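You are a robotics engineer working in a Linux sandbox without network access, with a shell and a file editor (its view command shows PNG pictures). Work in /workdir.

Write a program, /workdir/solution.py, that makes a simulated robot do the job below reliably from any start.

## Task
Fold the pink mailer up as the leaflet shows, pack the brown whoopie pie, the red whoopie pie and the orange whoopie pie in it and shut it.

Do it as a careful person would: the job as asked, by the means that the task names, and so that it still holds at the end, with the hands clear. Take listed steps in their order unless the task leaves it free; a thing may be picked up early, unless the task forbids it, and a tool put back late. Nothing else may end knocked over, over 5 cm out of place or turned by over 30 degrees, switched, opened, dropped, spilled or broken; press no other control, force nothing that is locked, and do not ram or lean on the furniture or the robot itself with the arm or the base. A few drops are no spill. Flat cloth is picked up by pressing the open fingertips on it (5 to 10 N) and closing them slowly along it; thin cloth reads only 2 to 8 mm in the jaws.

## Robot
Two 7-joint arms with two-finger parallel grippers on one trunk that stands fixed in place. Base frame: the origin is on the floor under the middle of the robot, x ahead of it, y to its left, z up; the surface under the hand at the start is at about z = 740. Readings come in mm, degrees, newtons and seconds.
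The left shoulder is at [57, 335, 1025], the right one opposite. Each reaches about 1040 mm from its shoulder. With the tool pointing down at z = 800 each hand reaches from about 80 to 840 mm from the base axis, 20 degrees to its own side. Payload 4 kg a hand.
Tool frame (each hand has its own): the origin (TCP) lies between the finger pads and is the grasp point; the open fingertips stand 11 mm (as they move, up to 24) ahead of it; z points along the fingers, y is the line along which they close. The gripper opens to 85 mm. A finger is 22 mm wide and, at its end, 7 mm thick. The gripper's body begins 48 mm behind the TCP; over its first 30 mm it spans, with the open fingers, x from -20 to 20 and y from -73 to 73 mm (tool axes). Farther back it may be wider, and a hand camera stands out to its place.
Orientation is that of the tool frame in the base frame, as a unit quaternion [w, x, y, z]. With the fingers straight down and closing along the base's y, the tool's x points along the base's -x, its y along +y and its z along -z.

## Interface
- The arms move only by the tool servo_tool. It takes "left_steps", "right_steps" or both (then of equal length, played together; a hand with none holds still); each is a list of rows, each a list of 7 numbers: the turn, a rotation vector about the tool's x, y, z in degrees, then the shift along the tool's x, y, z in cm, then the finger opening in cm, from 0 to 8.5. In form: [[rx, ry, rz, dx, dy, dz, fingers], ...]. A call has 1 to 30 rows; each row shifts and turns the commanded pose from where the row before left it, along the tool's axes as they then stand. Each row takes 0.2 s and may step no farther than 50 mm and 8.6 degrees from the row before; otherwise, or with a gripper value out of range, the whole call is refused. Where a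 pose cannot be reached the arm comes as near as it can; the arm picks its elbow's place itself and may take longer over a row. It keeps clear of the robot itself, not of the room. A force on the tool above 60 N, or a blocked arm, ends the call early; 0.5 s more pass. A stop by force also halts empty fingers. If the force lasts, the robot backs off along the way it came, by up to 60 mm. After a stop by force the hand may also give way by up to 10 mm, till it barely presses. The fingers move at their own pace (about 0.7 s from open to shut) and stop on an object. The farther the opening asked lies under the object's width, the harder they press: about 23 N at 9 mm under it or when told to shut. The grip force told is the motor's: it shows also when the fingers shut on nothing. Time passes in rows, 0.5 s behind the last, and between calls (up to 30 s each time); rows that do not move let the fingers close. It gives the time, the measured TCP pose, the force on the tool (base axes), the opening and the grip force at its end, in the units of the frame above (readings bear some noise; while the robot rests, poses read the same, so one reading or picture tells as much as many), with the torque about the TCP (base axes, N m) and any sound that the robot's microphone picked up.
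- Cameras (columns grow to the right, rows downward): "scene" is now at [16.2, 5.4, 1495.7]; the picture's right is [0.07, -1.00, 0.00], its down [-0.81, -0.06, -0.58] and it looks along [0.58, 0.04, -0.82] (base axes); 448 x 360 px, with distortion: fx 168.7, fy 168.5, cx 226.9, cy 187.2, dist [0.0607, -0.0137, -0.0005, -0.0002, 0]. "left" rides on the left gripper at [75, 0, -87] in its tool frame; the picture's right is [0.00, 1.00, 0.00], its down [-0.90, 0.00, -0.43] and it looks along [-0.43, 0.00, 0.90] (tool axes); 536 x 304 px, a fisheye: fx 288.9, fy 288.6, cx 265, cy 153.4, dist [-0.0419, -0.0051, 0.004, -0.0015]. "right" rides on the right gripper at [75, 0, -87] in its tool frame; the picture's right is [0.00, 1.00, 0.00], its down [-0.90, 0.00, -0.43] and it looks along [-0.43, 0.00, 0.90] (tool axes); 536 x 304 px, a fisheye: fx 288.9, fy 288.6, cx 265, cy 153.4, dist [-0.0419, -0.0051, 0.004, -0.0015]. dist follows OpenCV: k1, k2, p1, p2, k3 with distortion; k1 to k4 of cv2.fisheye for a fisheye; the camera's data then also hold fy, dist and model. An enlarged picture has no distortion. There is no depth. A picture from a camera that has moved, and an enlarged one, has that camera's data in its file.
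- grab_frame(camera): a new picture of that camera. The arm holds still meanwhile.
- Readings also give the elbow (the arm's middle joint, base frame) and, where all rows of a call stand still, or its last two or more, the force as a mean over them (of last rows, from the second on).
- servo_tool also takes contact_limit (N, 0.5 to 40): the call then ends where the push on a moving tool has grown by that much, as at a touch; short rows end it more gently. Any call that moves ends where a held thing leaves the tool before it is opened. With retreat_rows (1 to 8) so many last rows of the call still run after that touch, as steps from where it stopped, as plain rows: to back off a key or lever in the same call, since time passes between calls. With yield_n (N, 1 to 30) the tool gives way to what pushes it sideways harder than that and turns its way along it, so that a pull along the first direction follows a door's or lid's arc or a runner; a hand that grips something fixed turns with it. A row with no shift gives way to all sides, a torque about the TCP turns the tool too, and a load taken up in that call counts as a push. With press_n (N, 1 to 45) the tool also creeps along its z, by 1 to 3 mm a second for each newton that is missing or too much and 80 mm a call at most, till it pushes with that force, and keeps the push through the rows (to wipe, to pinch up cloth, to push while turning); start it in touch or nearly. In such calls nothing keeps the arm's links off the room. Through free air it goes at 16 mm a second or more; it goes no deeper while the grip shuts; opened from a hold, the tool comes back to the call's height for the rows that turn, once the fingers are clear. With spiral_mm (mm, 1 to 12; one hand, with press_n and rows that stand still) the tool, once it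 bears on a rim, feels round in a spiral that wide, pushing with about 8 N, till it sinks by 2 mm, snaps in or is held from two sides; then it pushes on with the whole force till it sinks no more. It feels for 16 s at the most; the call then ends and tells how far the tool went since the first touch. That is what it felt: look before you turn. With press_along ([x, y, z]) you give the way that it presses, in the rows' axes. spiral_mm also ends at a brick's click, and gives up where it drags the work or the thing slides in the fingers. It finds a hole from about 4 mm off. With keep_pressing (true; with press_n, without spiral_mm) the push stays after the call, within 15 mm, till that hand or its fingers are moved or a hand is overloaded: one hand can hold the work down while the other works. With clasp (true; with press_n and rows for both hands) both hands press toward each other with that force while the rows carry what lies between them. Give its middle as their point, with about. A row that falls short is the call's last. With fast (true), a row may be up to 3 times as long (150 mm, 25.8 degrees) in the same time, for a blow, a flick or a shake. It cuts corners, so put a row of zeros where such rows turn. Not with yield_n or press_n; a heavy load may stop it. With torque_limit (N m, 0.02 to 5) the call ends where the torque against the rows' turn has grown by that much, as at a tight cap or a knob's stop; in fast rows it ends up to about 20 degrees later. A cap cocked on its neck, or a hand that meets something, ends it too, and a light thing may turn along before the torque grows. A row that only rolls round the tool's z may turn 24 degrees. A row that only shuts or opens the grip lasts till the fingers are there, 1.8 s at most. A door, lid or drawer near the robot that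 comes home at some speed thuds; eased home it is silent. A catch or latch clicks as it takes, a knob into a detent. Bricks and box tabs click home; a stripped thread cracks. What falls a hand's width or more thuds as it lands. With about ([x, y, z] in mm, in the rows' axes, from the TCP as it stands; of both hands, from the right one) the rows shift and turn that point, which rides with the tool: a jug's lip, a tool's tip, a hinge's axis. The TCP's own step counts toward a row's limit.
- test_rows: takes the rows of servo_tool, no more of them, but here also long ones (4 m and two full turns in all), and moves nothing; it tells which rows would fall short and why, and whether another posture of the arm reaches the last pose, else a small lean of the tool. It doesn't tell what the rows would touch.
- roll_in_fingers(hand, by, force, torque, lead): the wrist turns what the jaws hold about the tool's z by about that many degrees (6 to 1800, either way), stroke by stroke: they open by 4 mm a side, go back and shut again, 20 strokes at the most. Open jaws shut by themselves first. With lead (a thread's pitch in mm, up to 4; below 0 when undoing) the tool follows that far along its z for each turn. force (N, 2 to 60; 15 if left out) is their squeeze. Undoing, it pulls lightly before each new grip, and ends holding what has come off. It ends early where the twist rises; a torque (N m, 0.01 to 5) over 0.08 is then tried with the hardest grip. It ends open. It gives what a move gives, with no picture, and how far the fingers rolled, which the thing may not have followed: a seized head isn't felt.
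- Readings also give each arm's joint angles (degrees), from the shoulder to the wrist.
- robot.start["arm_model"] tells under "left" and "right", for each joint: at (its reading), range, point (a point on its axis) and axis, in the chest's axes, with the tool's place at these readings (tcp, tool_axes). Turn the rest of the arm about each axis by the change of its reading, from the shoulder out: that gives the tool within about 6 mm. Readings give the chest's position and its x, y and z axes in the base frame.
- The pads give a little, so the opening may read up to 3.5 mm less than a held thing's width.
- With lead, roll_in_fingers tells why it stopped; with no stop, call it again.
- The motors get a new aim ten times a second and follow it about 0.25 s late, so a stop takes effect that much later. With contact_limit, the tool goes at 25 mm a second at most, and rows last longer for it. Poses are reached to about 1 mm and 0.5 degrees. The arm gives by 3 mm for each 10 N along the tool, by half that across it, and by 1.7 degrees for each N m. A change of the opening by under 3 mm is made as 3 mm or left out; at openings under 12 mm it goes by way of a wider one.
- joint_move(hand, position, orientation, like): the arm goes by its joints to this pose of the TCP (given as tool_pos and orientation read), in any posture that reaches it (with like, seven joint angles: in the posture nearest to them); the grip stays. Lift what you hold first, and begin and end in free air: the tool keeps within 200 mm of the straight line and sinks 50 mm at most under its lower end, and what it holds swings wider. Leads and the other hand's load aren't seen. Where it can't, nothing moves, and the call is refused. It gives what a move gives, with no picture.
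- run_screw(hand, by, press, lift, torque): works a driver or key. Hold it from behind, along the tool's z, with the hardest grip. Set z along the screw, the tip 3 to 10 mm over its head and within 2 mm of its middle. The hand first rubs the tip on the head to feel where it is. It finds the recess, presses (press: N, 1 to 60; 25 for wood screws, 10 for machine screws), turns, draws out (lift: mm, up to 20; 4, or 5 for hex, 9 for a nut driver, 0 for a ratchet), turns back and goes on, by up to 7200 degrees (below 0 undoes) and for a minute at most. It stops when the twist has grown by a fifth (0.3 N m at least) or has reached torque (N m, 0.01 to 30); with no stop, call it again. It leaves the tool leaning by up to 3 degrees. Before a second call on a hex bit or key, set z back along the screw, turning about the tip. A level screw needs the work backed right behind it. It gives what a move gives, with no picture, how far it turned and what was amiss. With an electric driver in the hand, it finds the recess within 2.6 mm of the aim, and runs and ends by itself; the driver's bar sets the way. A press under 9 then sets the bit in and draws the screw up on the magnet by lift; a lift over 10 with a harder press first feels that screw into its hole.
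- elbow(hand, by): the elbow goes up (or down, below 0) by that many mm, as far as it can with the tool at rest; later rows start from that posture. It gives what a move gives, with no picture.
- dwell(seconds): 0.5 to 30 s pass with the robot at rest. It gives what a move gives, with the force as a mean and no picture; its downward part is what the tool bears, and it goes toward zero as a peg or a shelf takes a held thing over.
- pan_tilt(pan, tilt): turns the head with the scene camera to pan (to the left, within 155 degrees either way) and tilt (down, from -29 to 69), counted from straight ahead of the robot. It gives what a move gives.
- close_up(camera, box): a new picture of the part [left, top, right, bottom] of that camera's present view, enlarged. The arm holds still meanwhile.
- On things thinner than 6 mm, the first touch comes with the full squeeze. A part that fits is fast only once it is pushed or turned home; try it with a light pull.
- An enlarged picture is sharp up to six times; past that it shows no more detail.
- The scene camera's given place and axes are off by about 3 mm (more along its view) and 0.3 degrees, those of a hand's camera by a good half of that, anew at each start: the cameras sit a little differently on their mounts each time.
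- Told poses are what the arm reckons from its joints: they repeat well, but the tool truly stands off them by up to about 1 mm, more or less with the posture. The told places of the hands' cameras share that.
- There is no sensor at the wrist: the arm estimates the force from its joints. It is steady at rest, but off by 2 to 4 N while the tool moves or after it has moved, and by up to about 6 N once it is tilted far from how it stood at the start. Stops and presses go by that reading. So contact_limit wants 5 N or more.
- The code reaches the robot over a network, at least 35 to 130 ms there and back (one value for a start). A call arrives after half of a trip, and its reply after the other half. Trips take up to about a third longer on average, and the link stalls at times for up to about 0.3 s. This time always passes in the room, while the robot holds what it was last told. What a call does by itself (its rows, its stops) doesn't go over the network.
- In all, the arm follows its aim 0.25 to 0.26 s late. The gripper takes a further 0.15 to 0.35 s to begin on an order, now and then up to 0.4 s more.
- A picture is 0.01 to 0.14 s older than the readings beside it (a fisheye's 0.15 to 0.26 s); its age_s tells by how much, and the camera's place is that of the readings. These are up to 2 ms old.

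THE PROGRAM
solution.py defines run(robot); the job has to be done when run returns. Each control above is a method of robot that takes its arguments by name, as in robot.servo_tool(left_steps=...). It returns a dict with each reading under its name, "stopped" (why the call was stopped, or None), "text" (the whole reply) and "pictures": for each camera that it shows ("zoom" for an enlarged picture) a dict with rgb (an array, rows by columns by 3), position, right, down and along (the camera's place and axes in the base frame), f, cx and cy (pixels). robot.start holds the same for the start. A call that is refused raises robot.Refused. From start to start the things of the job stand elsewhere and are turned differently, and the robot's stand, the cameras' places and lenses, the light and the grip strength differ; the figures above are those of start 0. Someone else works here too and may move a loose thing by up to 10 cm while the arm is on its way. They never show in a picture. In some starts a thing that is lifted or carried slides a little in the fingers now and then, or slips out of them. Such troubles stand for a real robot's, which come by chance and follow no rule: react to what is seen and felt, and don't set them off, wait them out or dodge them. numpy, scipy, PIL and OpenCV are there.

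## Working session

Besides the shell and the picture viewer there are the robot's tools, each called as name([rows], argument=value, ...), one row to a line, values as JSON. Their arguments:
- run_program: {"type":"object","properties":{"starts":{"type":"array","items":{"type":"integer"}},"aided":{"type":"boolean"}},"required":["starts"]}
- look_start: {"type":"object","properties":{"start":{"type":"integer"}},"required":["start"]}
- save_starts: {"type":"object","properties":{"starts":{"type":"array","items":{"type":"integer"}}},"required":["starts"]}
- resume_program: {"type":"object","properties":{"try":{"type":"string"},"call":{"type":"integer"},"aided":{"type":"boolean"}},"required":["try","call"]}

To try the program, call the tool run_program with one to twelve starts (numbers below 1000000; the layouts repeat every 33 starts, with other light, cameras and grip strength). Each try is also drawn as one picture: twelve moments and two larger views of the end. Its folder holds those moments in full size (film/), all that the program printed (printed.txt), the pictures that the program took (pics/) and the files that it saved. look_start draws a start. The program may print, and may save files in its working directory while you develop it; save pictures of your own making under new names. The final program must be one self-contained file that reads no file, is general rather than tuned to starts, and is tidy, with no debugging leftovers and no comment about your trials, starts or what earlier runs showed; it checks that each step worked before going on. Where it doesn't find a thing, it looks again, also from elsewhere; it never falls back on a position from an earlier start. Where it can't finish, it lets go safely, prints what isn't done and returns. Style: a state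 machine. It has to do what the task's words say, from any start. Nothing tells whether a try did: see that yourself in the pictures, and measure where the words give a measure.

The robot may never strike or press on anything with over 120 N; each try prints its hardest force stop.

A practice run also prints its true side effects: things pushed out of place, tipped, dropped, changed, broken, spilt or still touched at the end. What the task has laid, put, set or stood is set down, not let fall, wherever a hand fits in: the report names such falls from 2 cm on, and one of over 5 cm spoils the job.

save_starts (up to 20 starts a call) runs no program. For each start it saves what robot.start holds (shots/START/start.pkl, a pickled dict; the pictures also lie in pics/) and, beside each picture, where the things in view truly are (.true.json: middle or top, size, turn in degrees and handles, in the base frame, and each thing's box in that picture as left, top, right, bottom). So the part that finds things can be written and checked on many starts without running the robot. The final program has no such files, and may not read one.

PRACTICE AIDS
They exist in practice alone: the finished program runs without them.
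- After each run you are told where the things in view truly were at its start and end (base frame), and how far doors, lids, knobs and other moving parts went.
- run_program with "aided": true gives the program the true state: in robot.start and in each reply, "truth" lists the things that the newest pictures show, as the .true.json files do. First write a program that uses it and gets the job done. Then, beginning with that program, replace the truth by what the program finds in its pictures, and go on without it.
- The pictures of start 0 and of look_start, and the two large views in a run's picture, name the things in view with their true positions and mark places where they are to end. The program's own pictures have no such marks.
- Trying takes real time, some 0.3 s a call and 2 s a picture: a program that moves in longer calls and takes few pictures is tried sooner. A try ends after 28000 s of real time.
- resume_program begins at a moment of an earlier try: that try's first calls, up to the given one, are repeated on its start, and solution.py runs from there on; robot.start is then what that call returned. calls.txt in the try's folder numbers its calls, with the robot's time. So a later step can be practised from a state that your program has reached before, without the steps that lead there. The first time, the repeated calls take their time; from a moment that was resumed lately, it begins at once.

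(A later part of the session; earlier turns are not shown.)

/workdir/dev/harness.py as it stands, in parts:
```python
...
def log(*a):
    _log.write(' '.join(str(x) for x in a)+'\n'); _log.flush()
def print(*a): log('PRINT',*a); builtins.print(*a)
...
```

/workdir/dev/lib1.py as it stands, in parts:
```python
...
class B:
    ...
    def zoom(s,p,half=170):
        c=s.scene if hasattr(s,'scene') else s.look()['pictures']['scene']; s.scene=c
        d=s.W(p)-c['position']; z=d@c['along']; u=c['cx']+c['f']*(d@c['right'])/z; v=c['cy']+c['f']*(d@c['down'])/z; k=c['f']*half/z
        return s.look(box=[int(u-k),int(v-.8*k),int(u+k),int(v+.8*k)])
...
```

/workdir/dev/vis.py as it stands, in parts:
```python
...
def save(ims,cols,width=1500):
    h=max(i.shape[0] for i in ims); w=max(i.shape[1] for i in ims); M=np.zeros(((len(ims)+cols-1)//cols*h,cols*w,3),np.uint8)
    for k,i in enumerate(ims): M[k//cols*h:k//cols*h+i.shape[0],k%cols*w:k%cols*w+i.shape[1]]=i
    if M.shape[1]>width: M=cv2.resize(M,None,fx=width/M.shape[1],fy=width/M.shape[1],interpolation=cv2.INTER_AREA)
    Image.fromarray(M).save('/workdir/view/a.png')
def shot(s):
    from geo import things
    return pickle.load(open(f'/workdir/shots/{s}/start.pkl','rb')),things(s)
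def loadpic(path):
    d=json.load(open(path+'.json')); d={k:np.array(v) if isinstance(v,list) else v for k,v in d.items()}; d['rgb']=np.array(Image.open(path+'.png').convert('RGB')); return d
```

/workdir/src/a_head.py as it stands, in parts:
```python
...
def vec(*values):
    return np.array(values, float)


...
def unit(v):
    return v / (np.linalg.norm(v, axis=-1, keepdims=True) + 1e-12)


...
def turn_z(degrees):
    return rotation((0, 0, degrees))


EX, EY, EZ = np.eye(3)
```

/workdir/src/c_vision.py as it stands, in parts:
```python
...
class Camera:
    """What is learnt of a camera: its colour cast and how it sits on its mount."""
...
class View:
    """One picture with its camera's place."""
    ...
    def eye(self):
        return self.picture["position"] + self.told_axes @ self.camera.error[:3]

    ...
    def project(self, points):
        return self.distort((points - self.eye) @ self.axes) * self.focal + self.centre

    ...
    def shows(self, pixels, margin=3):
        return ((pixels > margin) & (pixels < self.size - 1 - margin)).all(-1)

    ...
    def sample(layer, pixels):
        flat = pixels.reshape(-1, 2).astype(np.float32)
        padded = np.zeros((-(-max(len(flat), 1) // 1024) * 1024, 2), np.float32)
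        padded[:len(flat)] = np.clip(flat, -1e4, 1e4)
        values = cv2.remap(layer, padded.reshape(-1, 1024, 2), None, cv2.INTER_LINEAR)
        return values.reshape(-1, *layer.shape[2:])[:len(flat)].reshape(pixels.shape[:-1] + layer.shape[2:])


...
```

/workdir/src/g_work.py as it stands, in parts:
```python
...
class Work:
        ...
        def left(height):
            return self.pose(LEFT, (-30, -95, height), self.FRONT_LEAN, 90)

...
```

run_program(starts=[16,5,31,28], aided=true)

```text
start 16: the program ran to its end; ended at 118 s after 64 calls; force stops 0; side effects: none; picture: runs/058_start16/film.png
truly, at the start (base frame, mm): pink mailer middle [519.0, -119.0, 742.0], turned 57.0 degrees; brown whoopie pie middle [525.0, 230.0, 766.0], turned 3.0 degrees; pink mailer inside top [515.0, -117.0, 743.0], turned 57.0 degrees; red whoopie pie middle [605.0, 255.0, 766.0], turned 17.0 degrees; orange whoopie pie middle [686.0, 280.0, 766.0], turned 31.0 degrees; pink mailer left back ear middle [386.0, -179.0, 742.0], turned to 0.0 degrees (shut 90.0, open 0.0); pink mailer back wall middle [450.0, -75.0, 742.0], turned to -0.1 degrees (shut 90.0, open 0.0); pink mailer left outer wall middle [447.0, -230.0, 742.0], turned to 0.0 degrees (shut 90.0, open 0.0); pink mailer left wall top middle [430.0, -258.0, 742.0], turned to -0.0 degrees (shut 90.0, open 0.0); pink mailer left lid wing middle [323.0, -128.0, 742.0], turned to -0.0 degrees (shut 90.0, open 0.0); pink mailer lid middle [384.0, -33.0, 742.0], turned to -0.0 degrees (shut 90.0, open 0.0); serving board middle [605.0, 255.0, 745.0], turned 17.0 degrees; pink mailer left inner wall middle [413.0, -284.0, 742.0], turned to -0.0 degrees (shut 90.0, open 0.0); pink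 mailer left front ear middle [519.0, -264.0, 742.0], turned to 0.0 degrees (shut 90.0, open 0.0); pink mailer front wall middle [586.0, -162.0, 742.0], turned to -0.0 degrees (shut 90.0, open 0.0); pink mailer right back ear middle [518.0, 27.0, 742.0], turned to -0.0 degrees (shut 90.0, open 0.0)
truly, at the end (base frame, mm): pink mailer middle [400.0, -170.0, 742.0], turned -90.0 degrees; brown whoopie pie middle [525.0, 230.0, 766.0], turned 3.0 degrees; pink mailer inside top [404.0, -170.0, 743.0], turned -90.0 degrees; red whoopie pie middle [605.0, 255.0, 766.0], turned 17.0 degrees; orange whoopie pie middle [686.0, 280.0, 766.0], turned 31.0 degrees; pink mailer right inner wall middle [400.0, -366.0, 742.0], turned to 0.0 degrees (shut 90.0, open 0.0); pink mailer right wall top middle [400.0, -335.0, 742.0], turned to 0.2 degrees (shut 90.0, open 0.0); pink mailer right outer wall middle [400.0, -302.0, 742.0], turned to -0.0 degrees (shut 90.0, open 0.0); pink mailer right front ear middle [321.0, -292.0, 742.0], turned to 0.1 degrees (shut 90.0, open 0.0); pink mailer right back ear middle [479.0, -292.0, 742.0], turned to 0.1 degrees (shut 90.0, open 0.0); pink mailer right lid wing middle [560.0, -283.0, 742.0], turned to 0.0 degrees (shut 90.0, open 0.0); pink mailer front wall middle [320.0, -170.0, 741.0], turned to -0.0 degrees (shut 90.0, open 0.0); pink mailer back wall middle [481.0, -170.0, 742.0], turned to 0.0 degrees (shut 90.0, open 0.0); serving board middle [605.0, 255.0, 745.0], turned 17.0 degrees; berry cream round middle [671.0, 428.0, 750.0], turned 90.0 degrees; pink mailer lid middle [560.0, -170.0, 742.0], turned to -0.0 degrees (shut 90.0, open 0.0)
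truly, parts that move: pink mailer left back ear turns from 90 (shut) to 0 (open) degrees: 0 at the start, 0 to 0.1 on the way, 0 at the end; pink mailer back wall turns from 90 (shut) to 0 (open) degrees: -0.1 at the start, -0.1 to 0 on the way, 0 at the end; pink mailer left outer wall turns from 90 (shut) to 0 (open) degrees: 0 at the start, 0 to 0 on the way, -0 at the end; pink mailer left wall top turns from 90 (shut) to 0 (open) degrees: -0 at the start, -0 to 0.1 on the way, 0.1 at the end; pink mailer left lid wing turns from 90 (shut) to 0 (open) degrees: -0 at the start, -0 to -0 on the way, 0 at the end; pink mailer lid turns from 90 (shut) to 0 (open) degrees: -0 at the start, -0 to -0 on the way, -0 at the end; pink mailer left inner wall turns from 90 (shut) to 0 (open) degrees: -0 at the start, -0 to -0 on the way, 0 at the end; pink mailer left front ear turns from 90 (shut) to 0 (open) degrees: 0 at the start, 0 to 0 on the way, 0 at the end

start 5: the program ran to its end; ended at 117 s after 63 calls; force stops 0; side effects: none; picture: runs/058_start5/film.png
truly, at the start (base frame, mm): pink mailer middle [632.0, -125.0, 742.0], turned 175.0 degrees; brown whoopie pie middle [662.0, 218.0, 766.0], turned -132.0 degrees; pink mailer inside top [631.0, -129.0, 743.0], turned 175.0 degrees; red whoopie pie middle [622.0, 145.0, 766.0], turned -118.0 degrees; orange whoopie pie middle [581.0, 71.0, 766.0], turned -104.0 degrees; serving board middle [622.0, 145.0, 745.0], turned -118.0 degrees; pink mailer right inner wall middle [436.0, -108.0, 742.0], turned to -0.0 degrees (shut 90.0, open 0.0); pink mailer right wall top middle [467.0, -111.0, 742.0], turned to -0.0 degrees (shut 90.0, open 0.0); pink mailer right outer wall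 middle [500.0, -114.0, 742.0], turned to -0.0 degrees (shut 90.0, open 0.0); pink mailer right front ear middle [516.0, -36.0, 742.0], turned to -0.0 degrees (shut 90.0, open 0.0); pink mailer right back ear middle [503.0, -193.0, 742.0], turned to -0.0 degrees (shut 90.0, open 0.0); pink mailer right lid wing middle [506.0, -274.0, 742.0], turned to 0.0 degrees (shut 90.0, open 0.0); pink mailer front wall middle [638.0, -45.0, 742.0], turned to -0.0 degrees (shut 90.0, open 0.0); pink mailer back wall middle [625.0, -205.0, 742.0], turned to -0.0 degrees (shut 90.0, open 0.0); pink mailer lid middle [618.0, -284.0, 742.0], turned to -0.0 degrees (shut 90.0, open 0.0); berry cream round middle [771.0, 378.0, 750.0], turned 90.0 degrees
truly, at the end (base frame, mm): pink mailer middle [496.0, -315.0, 742.0], turned -91.0 degrees; brown whoopie pie middle [662.0, 218.0, 766.0], turned -132.0 degrees; pink mailer inside top [500.0, -315.0, 743.0], turned -91.0 degrees; red whoopie pie middle [622.0, 145.0, 766.0], turned -118.0 degrees; orange whoopie pie middle [581.0, 71.0, 766.0], turned -104.0 degrees; pink mailer right front ear middle [416.0, -437.0, 742.0], turned to 0.1 degrees (shut 90.0, open 0.0); pink mailer front wall middle [416.0, -315.0, 742.0], turned to 0.0 degrees (shut 90.0, open 0.0); pink mailer right outer wall middle [495.0, -448.0, 742.0], turned to -0.1 degrees (shut 90.0, open 0.0); pink mailer right wall top middle [495.0, -480.0, 741.0], turned to 0.0 degrees (shut 90.0, open 0.0); pink mailer right inner wall middle [495.0, -512.0, 741.0], turned to -0.0 degrees (shut 90.0, open 0.0); pink mailer right back ear middle [574.0, -438.0, 742.0], turned to 0.0 degrees (shut 90.0, open 0.0); pink mailer left front ear middle [418.0, -192.0, 742.0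], turned to 0.0 degrees (shut 90.0, open 0.0); pink mailer back wall middle [577.0, -316.0, 742.0], turned to -0.0 degrees (shut 90.0, open 0.0); pink mailer left outer wall middle [498.0, -183.0, 742.0], turned to 0.0 degrees (shut 90.0, open 0.0); pink mailer right lid wing middle [655.0, -430.0, 742.0], turned to 0.0 degrees (shut 90.0, open 0.0); pink mailer left wall top middle [498.0, -150.0, 742.0], turned to 0.0 degrees (shut 90.0, open 0.0)
truly, parts that move: pink mailer right inner wall turns from 90 (shut) to 0 (open) degrees: -0 at the start, -0 to -0 on the way, -0 at the end; pink mailer right wall top turns from 90 (shut) to 0 (open) degrees: -0 at the start, -0 to -0 on the way, 0 at the end; pink mailer right outer wall turns from 90 (shut) to 0 (open) degrees: -0 at the start, -0.1 to -0 on the way, -0.1 at the end; pink mailer right front ear turns from 90 (shut) to 0 (open) degrees: -0 at the start, -0 to 0.1 on the way, 0.1 at the end; pink mailer right back ear turns from 90 (shut) to 0 (open) degrees: -0 at the start, -0 to -0 on the way, 0 at the end; pink mailer right lid wing turns from 90 (shut) to 0 (open) degrees: 0 at the start, 0 to 0 on the way, 0 at the end; pink mailer front wall turns from 90 (shut) to 0 (open) degrees: -0 at the start, -0 to -0 on the way, 0 at the end; pink mailer back wall turns from 90 (shut) to 0 (open) degrees: -0 at the start, -0 to -0 on the way, -0 at the end

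start 31: the program ran to its end; ended at 118 s after 64 calls; force stops 0; side effects: none; picture: runs/058_start31/film.png
truly, at the start (base frame, mm): pink mailer middle [577.0, -107.0, 742.0], turned 109.0 degrees; brown whoopie pie middle [638.0, 242.0, 766.0], turned 178.0 degrees; pink mailer inside top [573.0, -108.0, 743.0], turned 109.0 degrees; red whoopie pie middle [556.0, 225.0, 766.0], turned -168.0 degrees; orange whoopie pie middle [473.0, 208.0, 766.0], turned -154.0 degrees; serving board middle [556.0, 225.0, 745.0], turned -168.0 degrees; berry cream round middle [670.0, 378.0, 750.0], turned 90.0 degrees; vanilla cream round middle [671.0, 462.0, 750.0], turned 90.0 degrees; vanilla cream round middle [754.0, 378.0, 750.0], turned 90.0 degrees; pink mailer lid middle [426.0, -159.0, 742.0], turned to -0.0 degrees (shut 90.0, open 0.0); pink mailer right inner wall middle [512.0, 79.0, 742.0], turned to -0.0 degrees (shut 90.0, open 0.0); pink mailer back wall middle [500.0, -133.0, 742.0], turned to -0.1 degrees (shut 90.0, open 0.0); pink mailer tuck flap middle [355.0, -184.0, 742.0], turned to 0.0 degrees (shut 90.0, open 0.0); small lined tray middle [755.0, 420.0, 744.0], turned -90.0 degrees; pink mailer left lid wing middle [463.0, -266.0, 742.0], turned to 0.0 degrees (shut 90.0, open 0.0); pink mailer right lid wing middle [389.0, -52.0, 742.0], turned to -0.0 degrees (shut 90.0, open 0.0)
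truly, at the end (base frame, mm): pink mailer middle [398.0, -178.0, 742.0], turned -90.0 degrees; brown whoopie pie middle [638.0, 242.0, 766.0], turned 178.0 degrees; pink mailer inside top [402.0, -178.0, 743.0], turned -90.0 degrees; red whoopie pie middle [556.0, 225.0, 766.0], turned -168.0 degrees; orange whoopie pie middle [473.0, 208.0, 766.0], turned -154.0 degrees; pink mailer right inner wall middle [398.0, -374.0, 742.0], turned to 0.0 degrees (shut 90.0, open 0.0); pink mailer right wall top middle [398.0, -343.0, 742.0], turned to 0.1 degrees (shut 90.0, open 0.0); pink mailer right outer wall middle [398.0, -310.0, 741.0], turned to -0.0 degrees (shut 90.0, open 0.0); pink mailer right front ear middle [319.0, -300.0, 742.0], turned to 0.0 degrees (shut 90.0, open 0.0); pink mailer right back ear middle [477.0, -300.0, 742.0], turned to 0.1 degrees (shut 90.0, open 0.0); pink mailer right lid wing middle [558.0, -291.0, 742.0], turned to 0.0 degrees (shut 90.0, open 0.0); pink mailer front wall middle [318.0, -178.0, 742.0], turned to 0.0 degrees (shut 90.0, open 0.0); pink mailer back wall middle [479.0, -178.0, 741.0], turned to -0.0 degrees (shut 90.0, open 0.0); serving board middle [556.0, 225.0, 745.0], turned -168.0 degrees; berry cream round middle [670.0, 378.0, 750.0], turned 90.0 degrees; vanilla cream round middle [671.0, 462.0, 750.0], turned 90.0 degrees
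truly, parts that move: pink mailer lid turns from 90 (shut) to 0 (open) degrees: -0 at the start, -0 to -0 on the way, 0 at the end; pink mailer right inner wall turns from 90 (shut) to 0 (open) degrees: -0 at the start, -0 to -0 on the way, 0 at the end; pink mailer back wall turns from 90 (shut) to 0 (open) degrees: -0.1 at the start, -0.1 to -0 on the way, -0 at the end; pink mailer tuck flap turns from 90 (shut) to 0 (open) degrees: 0 at the start, 0 to 0 on the way, 0 at the end; pink mailer left lid wing turns from 90 (shut) to 0 (open) degrees: 0 at the start, 0 to 0 on the way, 0 at the end; pink mailer right lid wing turns from 90 (shut) to 0 (open) degrees: -0 at the start, -0 to -0 on the way, 0 at the end; pink mailer left back ear turns from 90 (shut) to 0 (open) degrees: 0 at the start, 0 to 0 on the way, -0 at the end; pink mailer right back ear turns from 90 (shut) to 0 (open) degrees: -0 at the start, -0 to 0.1 on the way, 0.1 at the end

start 28: the program ran to its end; ended at 100 s after 51 calls; force stops 0; side effects: none; picture: runs/058_start28/film.png
truly, at the start (base frame, mm): pink mailer middle [617.0, -139.0, 741.0], turned -121.0 degrees; brown whoopie pie middle [752.0, 138.0, 766.0], turned 93.0 degrees; pink mailer inside top [620.0, -141.0, 743.0], turned -121.0 degrees; red whoopie pie middle [728.0, 219.0, 766.0], turned 107.0 degrees; orange whoopie pie middle [704.0, 299.0, 766.0], turned 121.0 degrees; pink mailer front wall middle [548.0, -98.0, 741.0], turned to 0.0 degrees (shut 90.0, open 0.0); pink mailer right front ear middle [486.0, -203.0, 741.0], turned to -0.0 degrees (shut 90.0, open 0.0); pink mailer right outer wall middle [549.0, -252.0, 741.0], turned to -0.0 degrees (shut 90.0, open 0.0);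 pink mailer right wall top middle [532.0, -280.0, 741.0], turned to -0.0 degrees (shut 90.0, open 0.0); pink mailer back wall middle [686.0, -180.0, 741.0], turned to -0.0 degrees (shut 90.0, open 0.0); pink mailer left front ear middle [612.0, 7.0, 741.0], turned to -0.0 degrees (shut 90.0, open 0.0); pink mailer right inner wall middle [516.0, -307.0, 741.0], turned to -0.0 degrees (shut 90.0, open 0.0); pink mailer right back ear middle [622.0, -284.0, 741.0], turned to 0.0 degrees (shut 90.0, open 0.0); serving board middle [728.0, 219.0, 745.0], turned 107.0 degrees; pink mailer left outer wall middle [685.0, -25.0, 741.0], turned to -0.0 degrees (shut 90.0, open 0.0); pink mailer left wall top middle [701.0, 3.0, 741.0], turned to -0.0 degrees (shut 90.0, open 0.0)
truly, at the end (base frame, mm): pink mailer middle [546.0, -215.0, 742.0], turned -90.0 degrees; brown whoopie pie middle [752.0, 138.0, 766.0], turned 93.0 degrees; pink mailer inside top [550.0, -215.0, 743.0], turned -90.0 degrees; red whoopie pie middle [728.0, 219.0, 766.0], turned 107.0 degrees; orange whoopie pie middle [704.0, 299.0, 766.0], turned 121.0 degrees; pink mailer right front ear middle [466.0, -337.0, 742.0], turned to 0.0 degrees (shut 90.0, open 0.0); pink mailer right inner wall middle [544.0, -411.0, 742.0], turned to 0.0 degrees (shut 90.0, open 0.0); pink mailer right wall top middle [544.0, -380.0, 742.0], turned to 0.0 degrees (shut 90.0, open 0.0); pink mailer right outer wall middle [545.0, -347.0, 742.0], turned to 0.0 degrees (shut 90.0, open 0.0); pink mailer front wall middle [465.0, -214.0, 741.0], turned to -0.0 degrees (shut 90.0, open 0.0); pink mailer right back ear middle [624.0, -338.0, 742.0], turned to 0.1 degrees (shut 90.0, open 0.0); pink mailer back wall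 middle [626.0, -216.0, 741.0], turned to 0.0 degrees (shut 90.0, open 0.0); pink mailer left front ear middle [468.0, -92.0, 742.0], turned to 0.0 degrees (shut 90.0, open 0.0)
truly, parts that move: pink mailer front wall turns from 90 (shut) to 0 (open) degrees: 0 at the start, 0 to 0 on the way, -0 at the end; pink mailer right front ear turns from 90 (shut) to 0 (open) degrees: -0 at the start, -0 to -0 on the way, 0 at the end; pink mailer right outer wall turns from 90 (shut) to 0 (open) degrees: -0 at the start, -0 to -0 on the way, 0 at the end; pink mailer right wall top turns from 90 (shut) to 0 (open) degrees: -0 at the start, -0 to -0 on the way, 0 at the end; pink mailer back wall turns from 90 (shut) to 0 (open) degrees: -0 at the start, -0 to -0 on the way, 0 at the end; pink mailer left front ear turns from 90 (shut) to 0 (open) degrees: -0 at the start, -0 to -0 on the way, 0 at the end; pink mailer right inner wall turns from 90 (shut) to 0 (open) degrees: -0 at the start, -0 to -0 on the way, 0 at the end; pink mailer right back ear turns from 90 (shut) to 0 (open) degrees: 0 at the start, 0 to 0.1 on the way, 0.1 at the end
```

```bash
cd /workdir; for d in runs/058_*; do echo $d; cat $d/log.txt; tail -3 $d/printed.txt; done
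```

```text
runs/058_start16
   12 t23 calibrate was 510 -116 57 est 520.8 -117.5 57.4 err 1.8 1.5 0.1
table (array([ 1., -0.,  0.]), np.float64(348.5)) (array([0., 1., 0.]), np.int64(-398)) goal 399.03168286905867 -170 -90.5
   16 t28 look was 521 -117 57 est 520.8 -117.4 57.4 err 1.8 1.6 0.1
24 slide_blank 43 [1. 1. 0.] [-1. -1.  0.]
   25 t45 look was 522 -183 -5 est 527.1 -179.9 -3.3 err 2.1 1.1 -0.4
   28 t50 look was 527 -180 -3 est 527.3 -179.7 -3.2 err 2.3 1.3 -0.4
36 slide_blank 56 [-1.  1.  0.] [ 1. -1.  0.]
   37 t70 look was 434 -170 -90 est 446.7 -168.5 -88.5 err 2.7 1.5 -0.2
   40 t74 look was 447 -169 -88 est 446.7 -168.3 -88.5 err 2.7 1.7 -0.2
47 slide_blank 9 [-1.  1.  0.] [1. 1. 0.]
   48 t84 look was 399 -170 -90 est 402.6 -168.3 -90.3 err 2.6 1.7 -0.3
   63 t118 calibrate was 403 -168 -90 est 400.4 -169.7 -89.8 err 0.4 0.3 0.2
runs/058_start28
   12 t26 calibrate was 613 -140 -121 est 616.2 -138.1 -120.8 err -0.8 0.9 -0.1
table (array([1., 0., 0.]), np.float64(492.5)) (array([-0.,  1.,  0.]), np.int64(-404)) goal 544.5 -215 -90.0
   16 t32 look was 616 -138 -121 est 616.3 -138.1 -120.8 err -0.7 0.9 -0.1
23 slide_blank 30 [-1. -1.  0.] [1. 1. 0.]
   24 t48 look was 580 -215 -90 est 582.5 -215.6 -90.9 err -0.5 0.4 0.3
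   27 t50 look was 582 -216 -91 est 582.5 -215.5 -90.9 err -0.5 0.5 0.3
34 slide_blank 8 [-1.  1.  0.] [1. 1. 0.]
   35 t62 look was 544 -215 -90 est 545.4 -214.4 -90.4 err -0.6 0.6 0.1
   50 t99 calibrate was 545 -214 -90 est 545.4 -213.8 -90.6 err -0.6 1.2 -0.1
runs/058_start31
   12 t23 calibrate was 581 -110 109 est 577.0 -107.0 109.0 err -0.0 -0.0 -0.3
table (array([1., 0., 0.]), np.float64(345.5)) (array([0., 1., 0.]), np.int64(-444)) goal 397.5 -180 -90.0
   16 t28 look was 577 -107 109 est 577.1 -107.0 109.1 err 0.1 -0.0 -0.3
24 slide_blank 39 [ 1. -1.  0.] [-1.  1.  0.]
   25 t46 look was 524 -72 185 est 524.2 -71.9 184.7 err 1.2 0.1 0.2
   28 t53 look was 524 -72 185 est 524.1 -71.8 184.8 err 1.1 0.2 0.2
36 slide_blank 56 [-1. -1.  0.] [1. 1. 0.]
   37 t72 look was 432 -180 270 est 433.4 -164.5 268.3 err 0.4 -0.5 -0.0
   40 t75 look was 433 -164 268 est 433.5 -164.5 268.3 err 0.5 -0.5 -0.0
47 slide_blank 8 [-1.  1.  0.] [1. 1. 0.]
   48 t85 look was 398 -180 -90 est 398.7 -177.9 -90.0 err 0.7 0.1 -0.0
   63 t117 calibrate was 399 -178 -90 est 398.6 -178.0 -89.9 err 0.6 -0.0 0.1
runs/058_start5
   12 t24 calibrate was 630 -123 175 est 632.0 -125.2 175.1 err 0.0 -0.2 -0.4
table (array([ 1., -0.,  0.]), np.float64(446.0)) (array([0., 1., 0.]), np.int64(-448)) goal 495.269999682008 -315 -90.5
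   16 t30 look was 632 -125 175 est 632.1 -125.2 175.1 err 0.1 -0.2 -0.3
23 slide_blank 19 [ 1. -1.  0.] [-1.  1.  0.]
   24 t42 look was 620 -204 183 est 620.8 -204.3 182.4 err -0.2 -0.3 -0.1
   27 t47 look was 621 -204 182 est 620.7 -204.2 182.4 err -0.3 -0.2 -0.1
35 slide_blank 58 [-1. -1.  0.] [1. 1. 0.]
   36 t68 look was 530 -315 270 est 530.3 -316.2 268.3 err -0.7 -0.2 0.1
   39 t72 look was 530 -316 268 est 530.3 -316.1 268.3 err -0.7 -0.1 0.1
46 slide_blank 7 [-1.  1.  0.] [1. 1. 0.]
   47 t82 look was 495 -315 -90 est 496.1 -315.5 -90.6 err 0.1 -0.5 -0.1
   62 t116 calibrate was 496 -315 -91 est 495.9 -315.5 -90.5 err -0.1 -0.5 0.1
```

```bash
cd /workdir
ls runs/047_start17/pics | grep left | head -20; python3 - <<'EOF'
import sys; sys.path.insert(0,'dev')
from vis import *
ims=[np.array(Image.open(f).convert('RGB')) for f in sorted(glob.glob('runs/047_start17/pics/*left.png'))[1:7]]
for s in (16,28,31):
    f=sorted(glob.glob(f'runs/058_start{s}/pics/*zoom.png'))[-1]; ims.append(cv2.resize(np.array(Image.open(f).convert('RGB'))[40:192,30:298],None,fx=2,fy=2,interpolation=cv2.INTER_CUBIC))
save(ims,3,1700)
EOF
```

```text
262_left.json
262_left.png
275_left.json
275_left.png
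277_left.json
277_left.png
290_left.json
290_left.png
292_left.json
292_left.png
302_left.json
302_left.png
```

View /workdir/view/a.png

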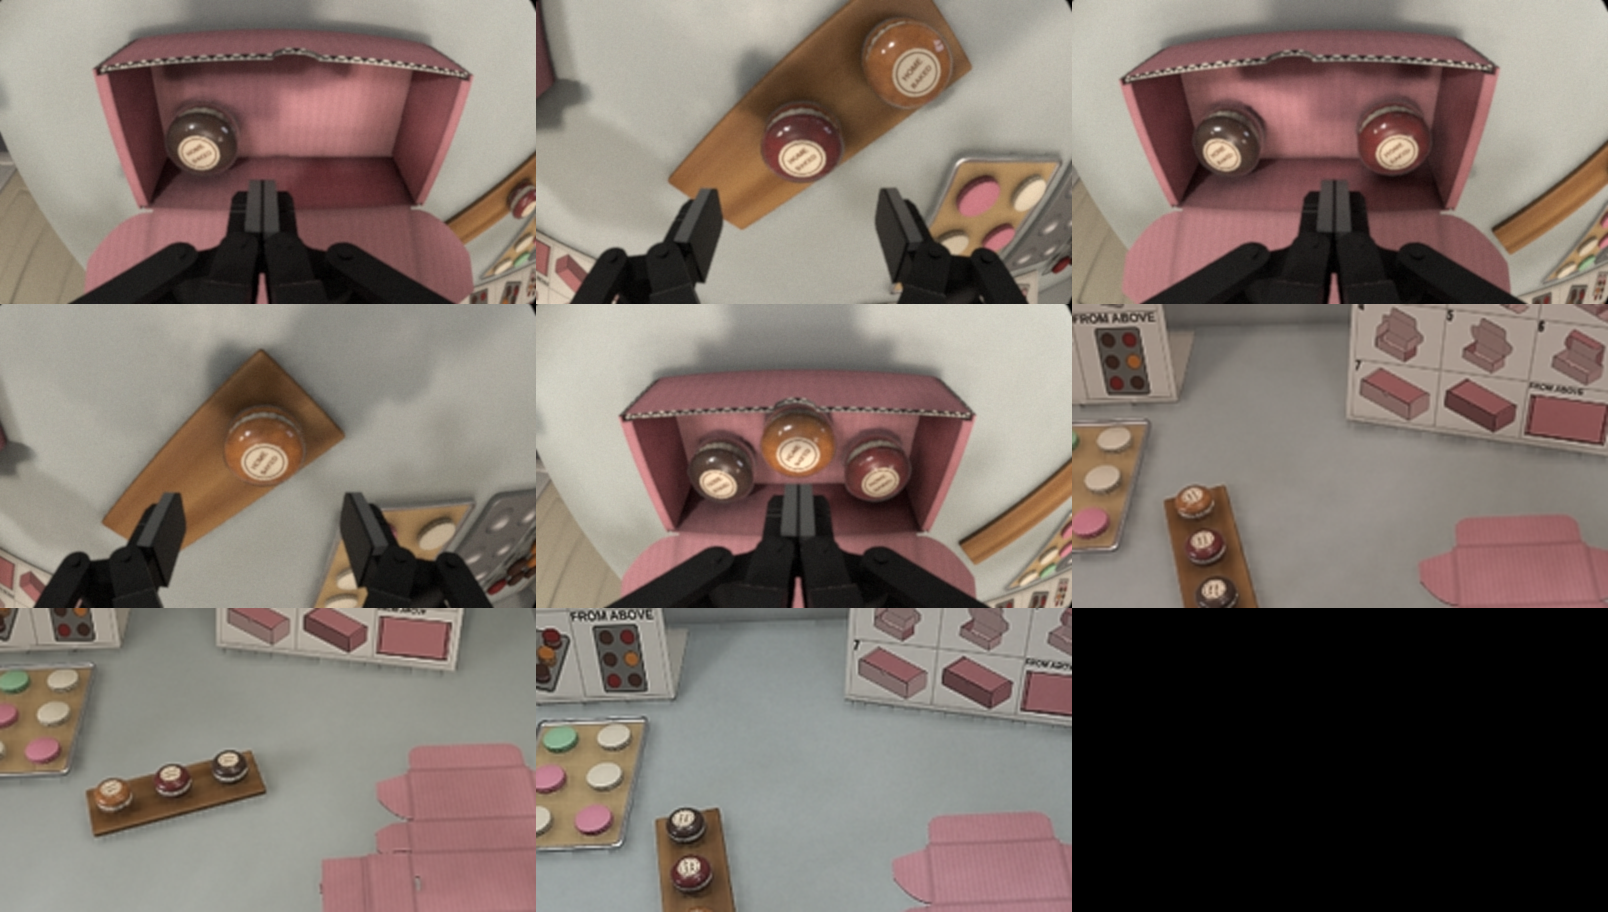

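```bash
cd /workdir && cat > src/d2_pies.py <<'EOF'


# ---------------------------------------------------------------------------------------------------
# The pies: each has a round, pale sticker on its top
# ---------------------------------------------------------------------------------------------------

PIE_HEIGHT = 33.0
BOARD_HEIGHT = 10.0
STICKER_RADIUS = 14.5
PIE_TINTS = {"brown": (0.25, -0.1, -0.25), "red": (0.65, -0.03, -0.22), "orange": (0.45, -0.45, -0.08)}


def find_pies(view, centre, span, cell=1.0):
    """The stickers on the level of centre and within span mm of it, by the name of the pie's colour."""
    steps = np.arange(-span - 24, span + 24, cell)
    spots = np.stack(np.meshgrid(steps, steps, 0), -1)[:, :, 0] + centre
    pixels = view.project(spots)
    colour = np.log(view.sample(view.rgb, pixels) + 0.04)
    offsets = np.arange(-int(22 / cell), int(22 / cell) + 1) * cell
    plane = offsets + 1j * offsets[:, None]
    disc, ring = abs(plane) < STICKER_RADIUS, (abs(plane) > STICKER_RADIUS + 1) & (abs(plane) < 21)
    sector = np.floor(np.angle(plane) / np.pi * 3) % 6

    def mean(mask):
        return cv2.filter2D(colour[..., 2], -1, (mask / mask.sum()).astype(np.float32))

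    rim = disc & (abs(plane) > 7)
    contrast = np.min([mean(rim & (sector == k)) - mean(ring & (sector == k)) for k in range(6)], 0)
    score = np.where(view.shows(pixels) & (mean(disc) > -0.75), contrast + mean(disc) - mean(ring), 0)
    peaks = (score == cv2.dilate(score, np.ones(disc.shape))) & (contrast > 0.15) & (score > 0.55)
    half, found = len(offsets) // 2, {}
    for row, column in sorted(np.argwhere(peaks[half:-half, half:-half]) + half, key=lambda at: score[tuple(at)]):
        red, green, blue = np.median(colour[row - half:row + half + 1, column - half:column + half + 1][ring], 0)
        tint = vec(red - green, blue - green, 0.3 * green)
        name = min(PIE_TINTS, key=lambda name: np.linalg.norm(tint - PIE_TINTS[name]))
        if DEBUG: DEBUG.append((name, spots[row, column], tint, score[row, column], contrast[row, column]))
        if np.linalg.norm(tint - PIE_TINTS[name]) < 0.3:
            found[name] = spots[row, column]
    return found


def crossing(views, points):
    """Where the views' lines of sight through the points meet, and by how much they miss."""
    sights = [unit(point - view.eye) for view, point in zip(views, points)]
    across = [np.eye(3) - np.outer(sight, sight) for sight in sights]
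    point = np.linalg.solve(sum(across), sum(a @ view.eye for a, view in zip(across, views)))
    return point, max(np.linalg.norm(a @ (point - view.eye)) for a, view in zip(across, views))
EOF
mv src/d2_pies.py src/d_z_pies.py; cat > dev/t_pies.py <<'EOF'
from vis import *
import vis,collections
acc=collections.defaultdict(list)
def test(tag,v,T,centre,span,cell):
    vis.DEBUG=[0]; t0=time.time(); F=find_pies(v,centre,span,cell); out=''
    P={k.split()[0]:np.array(t['centre']) for k,t in T.items() if k.endswith('whoopie pie')}
    for name,p,tint,sc,co in vis.DEBUG[1:]:
        k=min(P,key=lambda k:np.linalg.norm(P[k][:2]-p[:2])); d=p[:2]-P[k][:2]
        if np.linalg.norm(d)<18: acc[tag[0],k].append([*tint,sc,co,*d]); out+=' %s%s'%(k[0],'' if k==name and name in F and (F[name]==p).all() else '!'+name)
        else: out+=' [FALSE %s %s %s %.2f %.2f]'%(name,p[:2],tint,sc,co)
    if '!' in out or 'F' in out or (tag[0]=='z' and len(out)<6): print(tag,out,'%.2f'%(time.time()-t0))
for d in sorted(glob.glob('runs/05[678]_*')):
    s=int(d.split('start')[1]); f=sorted(glob.glob(d+'/pics/*zoom.png'))[0]; test('z%d'%s,View(loadpic(f[:-4]),Camera('scene')),shot(s)[1],vec(660,50,783),380,1.5)
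for s in range(33):
    st,T=shot(s); test('h%d'%s,View(st['pictures']['left'],Camera('left')),T,vec(660,150,783),280,1.5)
for k in sorted(acc): a=np.array(acc[k]); print(k,len(a),a.mean(0),'sd',a.std(0),'min',a.min(0)[3:5])
EOF
python3 dev/t_pies.py
```

```text
z0  o!brown r!brown b 0.22
z13  b!brown o r!brown 0.20
z20  o b!brown r!brown 0.20
z16  o r!brown b 0.20
z32  b!brown o r!brown 0.20
z5  o b!brown r!brown 0.19
z7  o r!brown b 0.20
z16  o r!brown b 0.19
z28  o r!brown b 0.20
z5  o b!brown r!brown 0.20
h0  o!brown r b 0.11
h1  [FALSE brown [882.5  29. ] [ 0.06 -0.06 -0.2 ] 1.07 0.31] r!brown b 0.11
h2  [FALSE brown [902.  -62.5] [-0.02  0.05 -0.41] 1.01 0.35] o b r 0.11
h3  b!brown o r!brown 0.11
h6  [FALSE brown [722.  303.5] [ 0.1  -0.16 -0.14] 0.77 0.26] o b!brown r!brown 0.10
h9  [FALSE brown [846.5 353. ] [ 0.13 -0.21 -0.1 ] 0.71 0.24] b o r 0.10
h10  [FALSE brown [809.  303.5] [ 0.14 -0.24 -0.05] 0.75 0.26] [FALSE brown [897.5 357.5] [ 0.07 -0.06 -0.2 ] 0.99 0.25] [FALSE red [930.5 357.5] [ 0.69 -0.04 -0.42] 1.13 0.16] o r b 0.11
h11  [FALSE brown [809.  102.5] [ 0.09 -0.06 -0.18] 0.73 0.19] o r b 0.11
h14  [FALSE brown [723.5  84.5] [ 0.24 -0.13 -0.14] 0.57 0.16] o r!brown b 0.11
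h15  b!brown o r!brown 0.11
h18  [FALSE orange [798.5 158. ] [ 0.34 -0.33 -0.2 ] 0.70 0.26] b!brown [FALSE brown [887.   93.5] [ 0.04 -0.06 -0.22] 0.94 0.34] [FALSE brown [882.5 420.5] [ 0.14 -0.18 -0.12] 1.24 0.22] r!brown 0.11
h19  o!brown r b 0.10
h20  [FALSE brown [728.  306.5] [ 0.17 -0.26 -0.1 ] 0.98 0.39] [FALSE brown [917.  74.] [ 0.09 -0.06 -0.11] 0.99 0.19] o r 0.11
h21  o!brown [FALSE brown [831.5 405.5] [ 0.14 -0.23 -0.06] 0.68 0.26] r!brown b 0.10
h22  [FALSE brown [731.  405.5] [ 0.18 -0.28 -0.05] 0.74 0.17] b o r 0.11
h23  [FALSE brown [896.  11.] [ 0.26  0.   -0.15] 1.31 0.21] r b 0.11
h24  [FALSE brown [ 818. -133.] [ 0.05 -0.04 -0.11] 0.78 0.15] o b r 0.10
h25  o!brown r b 0.10
h27  [FALSE brown [905. 161.] [ 0.13 -0.04 -0.15] 1.01 0.18] b o r 0.12
h29  b!brown o r!brown 0.11
h32  o b!brown r!brown 0.11
('h', 'brown') 30 [ 0.21 -0.1  -0.25  1.4   0.59  0.05 -0.58] sd [0.04 0.02 0.03 0.29 0.16 2.23 1.7 ] min [0.64 0.16]
('h', 'orange') 29 [ 0.36 -0.35 -0.13  1.17  0.51 -0.29 -0.64] sd [0.04 0.06 0.02 0.23 0.13 2.68 1.44] min [0.6  0.21]
('h', 'red') 32 [ 0.5  -0.07 -0.26  1.45  0.62  0.62 -0.91] sd [0.06 0.04 0.02 0.14 0.07 2.13 1.38] min [1.17 0.49]
('z', 'brown') 12 [ 0.19 -0.12 -0.22  1.4   0.58 -3.83 -1.92] sd [0.04 0.04 0.01 0.15 0.08 3.06 2.39] min [1.23 0.48]
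('z', 'orange') 12 [ 0.35 -0.31 -0.12  1.14  0.49 -3.62 -2.04] sd [0.04 0.04 0.01 0.18 0.08 3.34 2.76] min [0.93 0.37]
('z', 'red') 12 [ 0.41 -0.14 -0.23  1.5   0.64 -3.08 -2.04] sd [0.04 0.04 0.02 0.16 0.08 2.55 2.54] min [1.22 0.49]
```

```bash
cd /workdir && python3 - <<'EOF'
p='src/d_z_pies.py'; s=open(p).read()
a=s.index('    peaks = '); b=s.index('def crossing')
s=s[:a]+'''    peaks = (score == cv2.dilate(score, np.ones(disc.shape))) & (contrast > 0.2) & (score > 0.6)
    best = dict.fromkeys(PIE_TINTS, (0.0, None))
    for spot, strength in zip(spots[peaks], score[peaks]):
        tint = pie_tint(view, spot)
        misfit, name = min((np.linalg.norm(tint - usual), name) for name, usual in PIE_TINTS.items())
        merit = strength * (1 - (misfit / 0.3) ** 2) - 0.4
        if DEBUG: DEBUG.append((name, spot, tint, strength, merit))
        if merit > best[name][0]:
            best[name] = (merit, spot)
    return {name: spot for name, (_, spot) in best.items() if spot is not None}


def pie_tint(view, sticker):
    """The colour of the dome round a sticker, on the side toward the camera: its hue and brightness."""
    near = unit((view.eye - sticker) * (1, 1, 0))
    dome = [sticker + radius * turn_z(angle) @ near - drop * EZ
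            for angle in range(-100, 101, 10) for radius, drop in ((20, 2.5), (23, 4.5))]
    red, green, blue = np.log(view.sample(view.rgb, view.project(np.array(dome))) + 0.02).T
    return np.median([red - green, blue - green, 0.3 * green], 1)


'''+s[b:]
s=s.replace('{"brown": (0.25, -0.1, -0.25), "red": (0.65, -0.03, -0.22), "orange": (0.45, -0.45, -0.08)}','{"brown": (0.22, -0.1, -0.32), "red": (0.62, -0.03, -0.33), "orange": (0.47, -0.42, -0.16)}')
open(p,'w').write(s)
EOF
sed -i "s/else: out+=/elif co>0: out+=/" dev/t_pies.py; python3 dev/t_pies.py
```

```text
z7  b r o [FALSE brown [1063.  396.] [ 0.33 -0.04 -0.38] 0.66 0.11] 0.20
h2  [FALSE brown [902.  -62.5] [ 0.07 -0.01 -0.46] 1.01 0.04] o r b 0.12
h10  b r o [FALSE brown [897.5 357.5] [ 0.07 -0.05 -0.42] 0.99 0.18] 0.11
h18  [FALSE brown [798.5 158. ] [ 0.28 -0.25 -0.24] 0.70 0.04] r b 0.10
h23  [FALSE brown [896.  11.] [ 0.26  0.01 -0.15] 1.31 0.28] r b 0.11
h26  b r o [FALSE brown [765.5 453.5] [ 0.2  -0.01 -0.11] 0.94 0.01] 0.11
('h', 'brown') 29 [ 0.24 -0.08 -0.3   1.42  0.98 -0.02 -0.76] sd [0.02 0.02 0.02 0.25 0.24 2.24 1.44] min [0.88 0.48]
('h', 'orange') 28 [ 0.41 -0.41 -0.16  1.19  0.71 -0.39 -0.71] sd [0.02 0.04 0.02 0.21 0.22 2.67 1.4 ] min [0.87 0.22]
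('h', 'red') 32 [ 0.6  -0.   -0.32  1.45  0.97  0.62 -0.91] sd [0.05 0.01 0.02 0.14 0.19 2.13 1.38] min [1.17 0.38]
('z', 'brown') 12 [ 0.24 -0.09 -0.29  1.4   0.97 -3.83 -1.92] sd [0.01 0.02 0.02 0.15 0.13 3.06 2.39] min [1.23 0.82]
('z', 'orange') 12 [ 0.4  -0.38 -0.15  1.14  0.65 -3.62 -2.04] sd [0.02 0.03 0.01 0.18 0.19 3.34 2.76] min [0.93 0.38]
('z', 'red') 12 [ 0.56 -0.02 -0.3   1.5   1.   -3.08 -2.04] sd [0.04 0.02 0.02 0.16 0.17 2.55 2.54] min [1.22 0.72]
```

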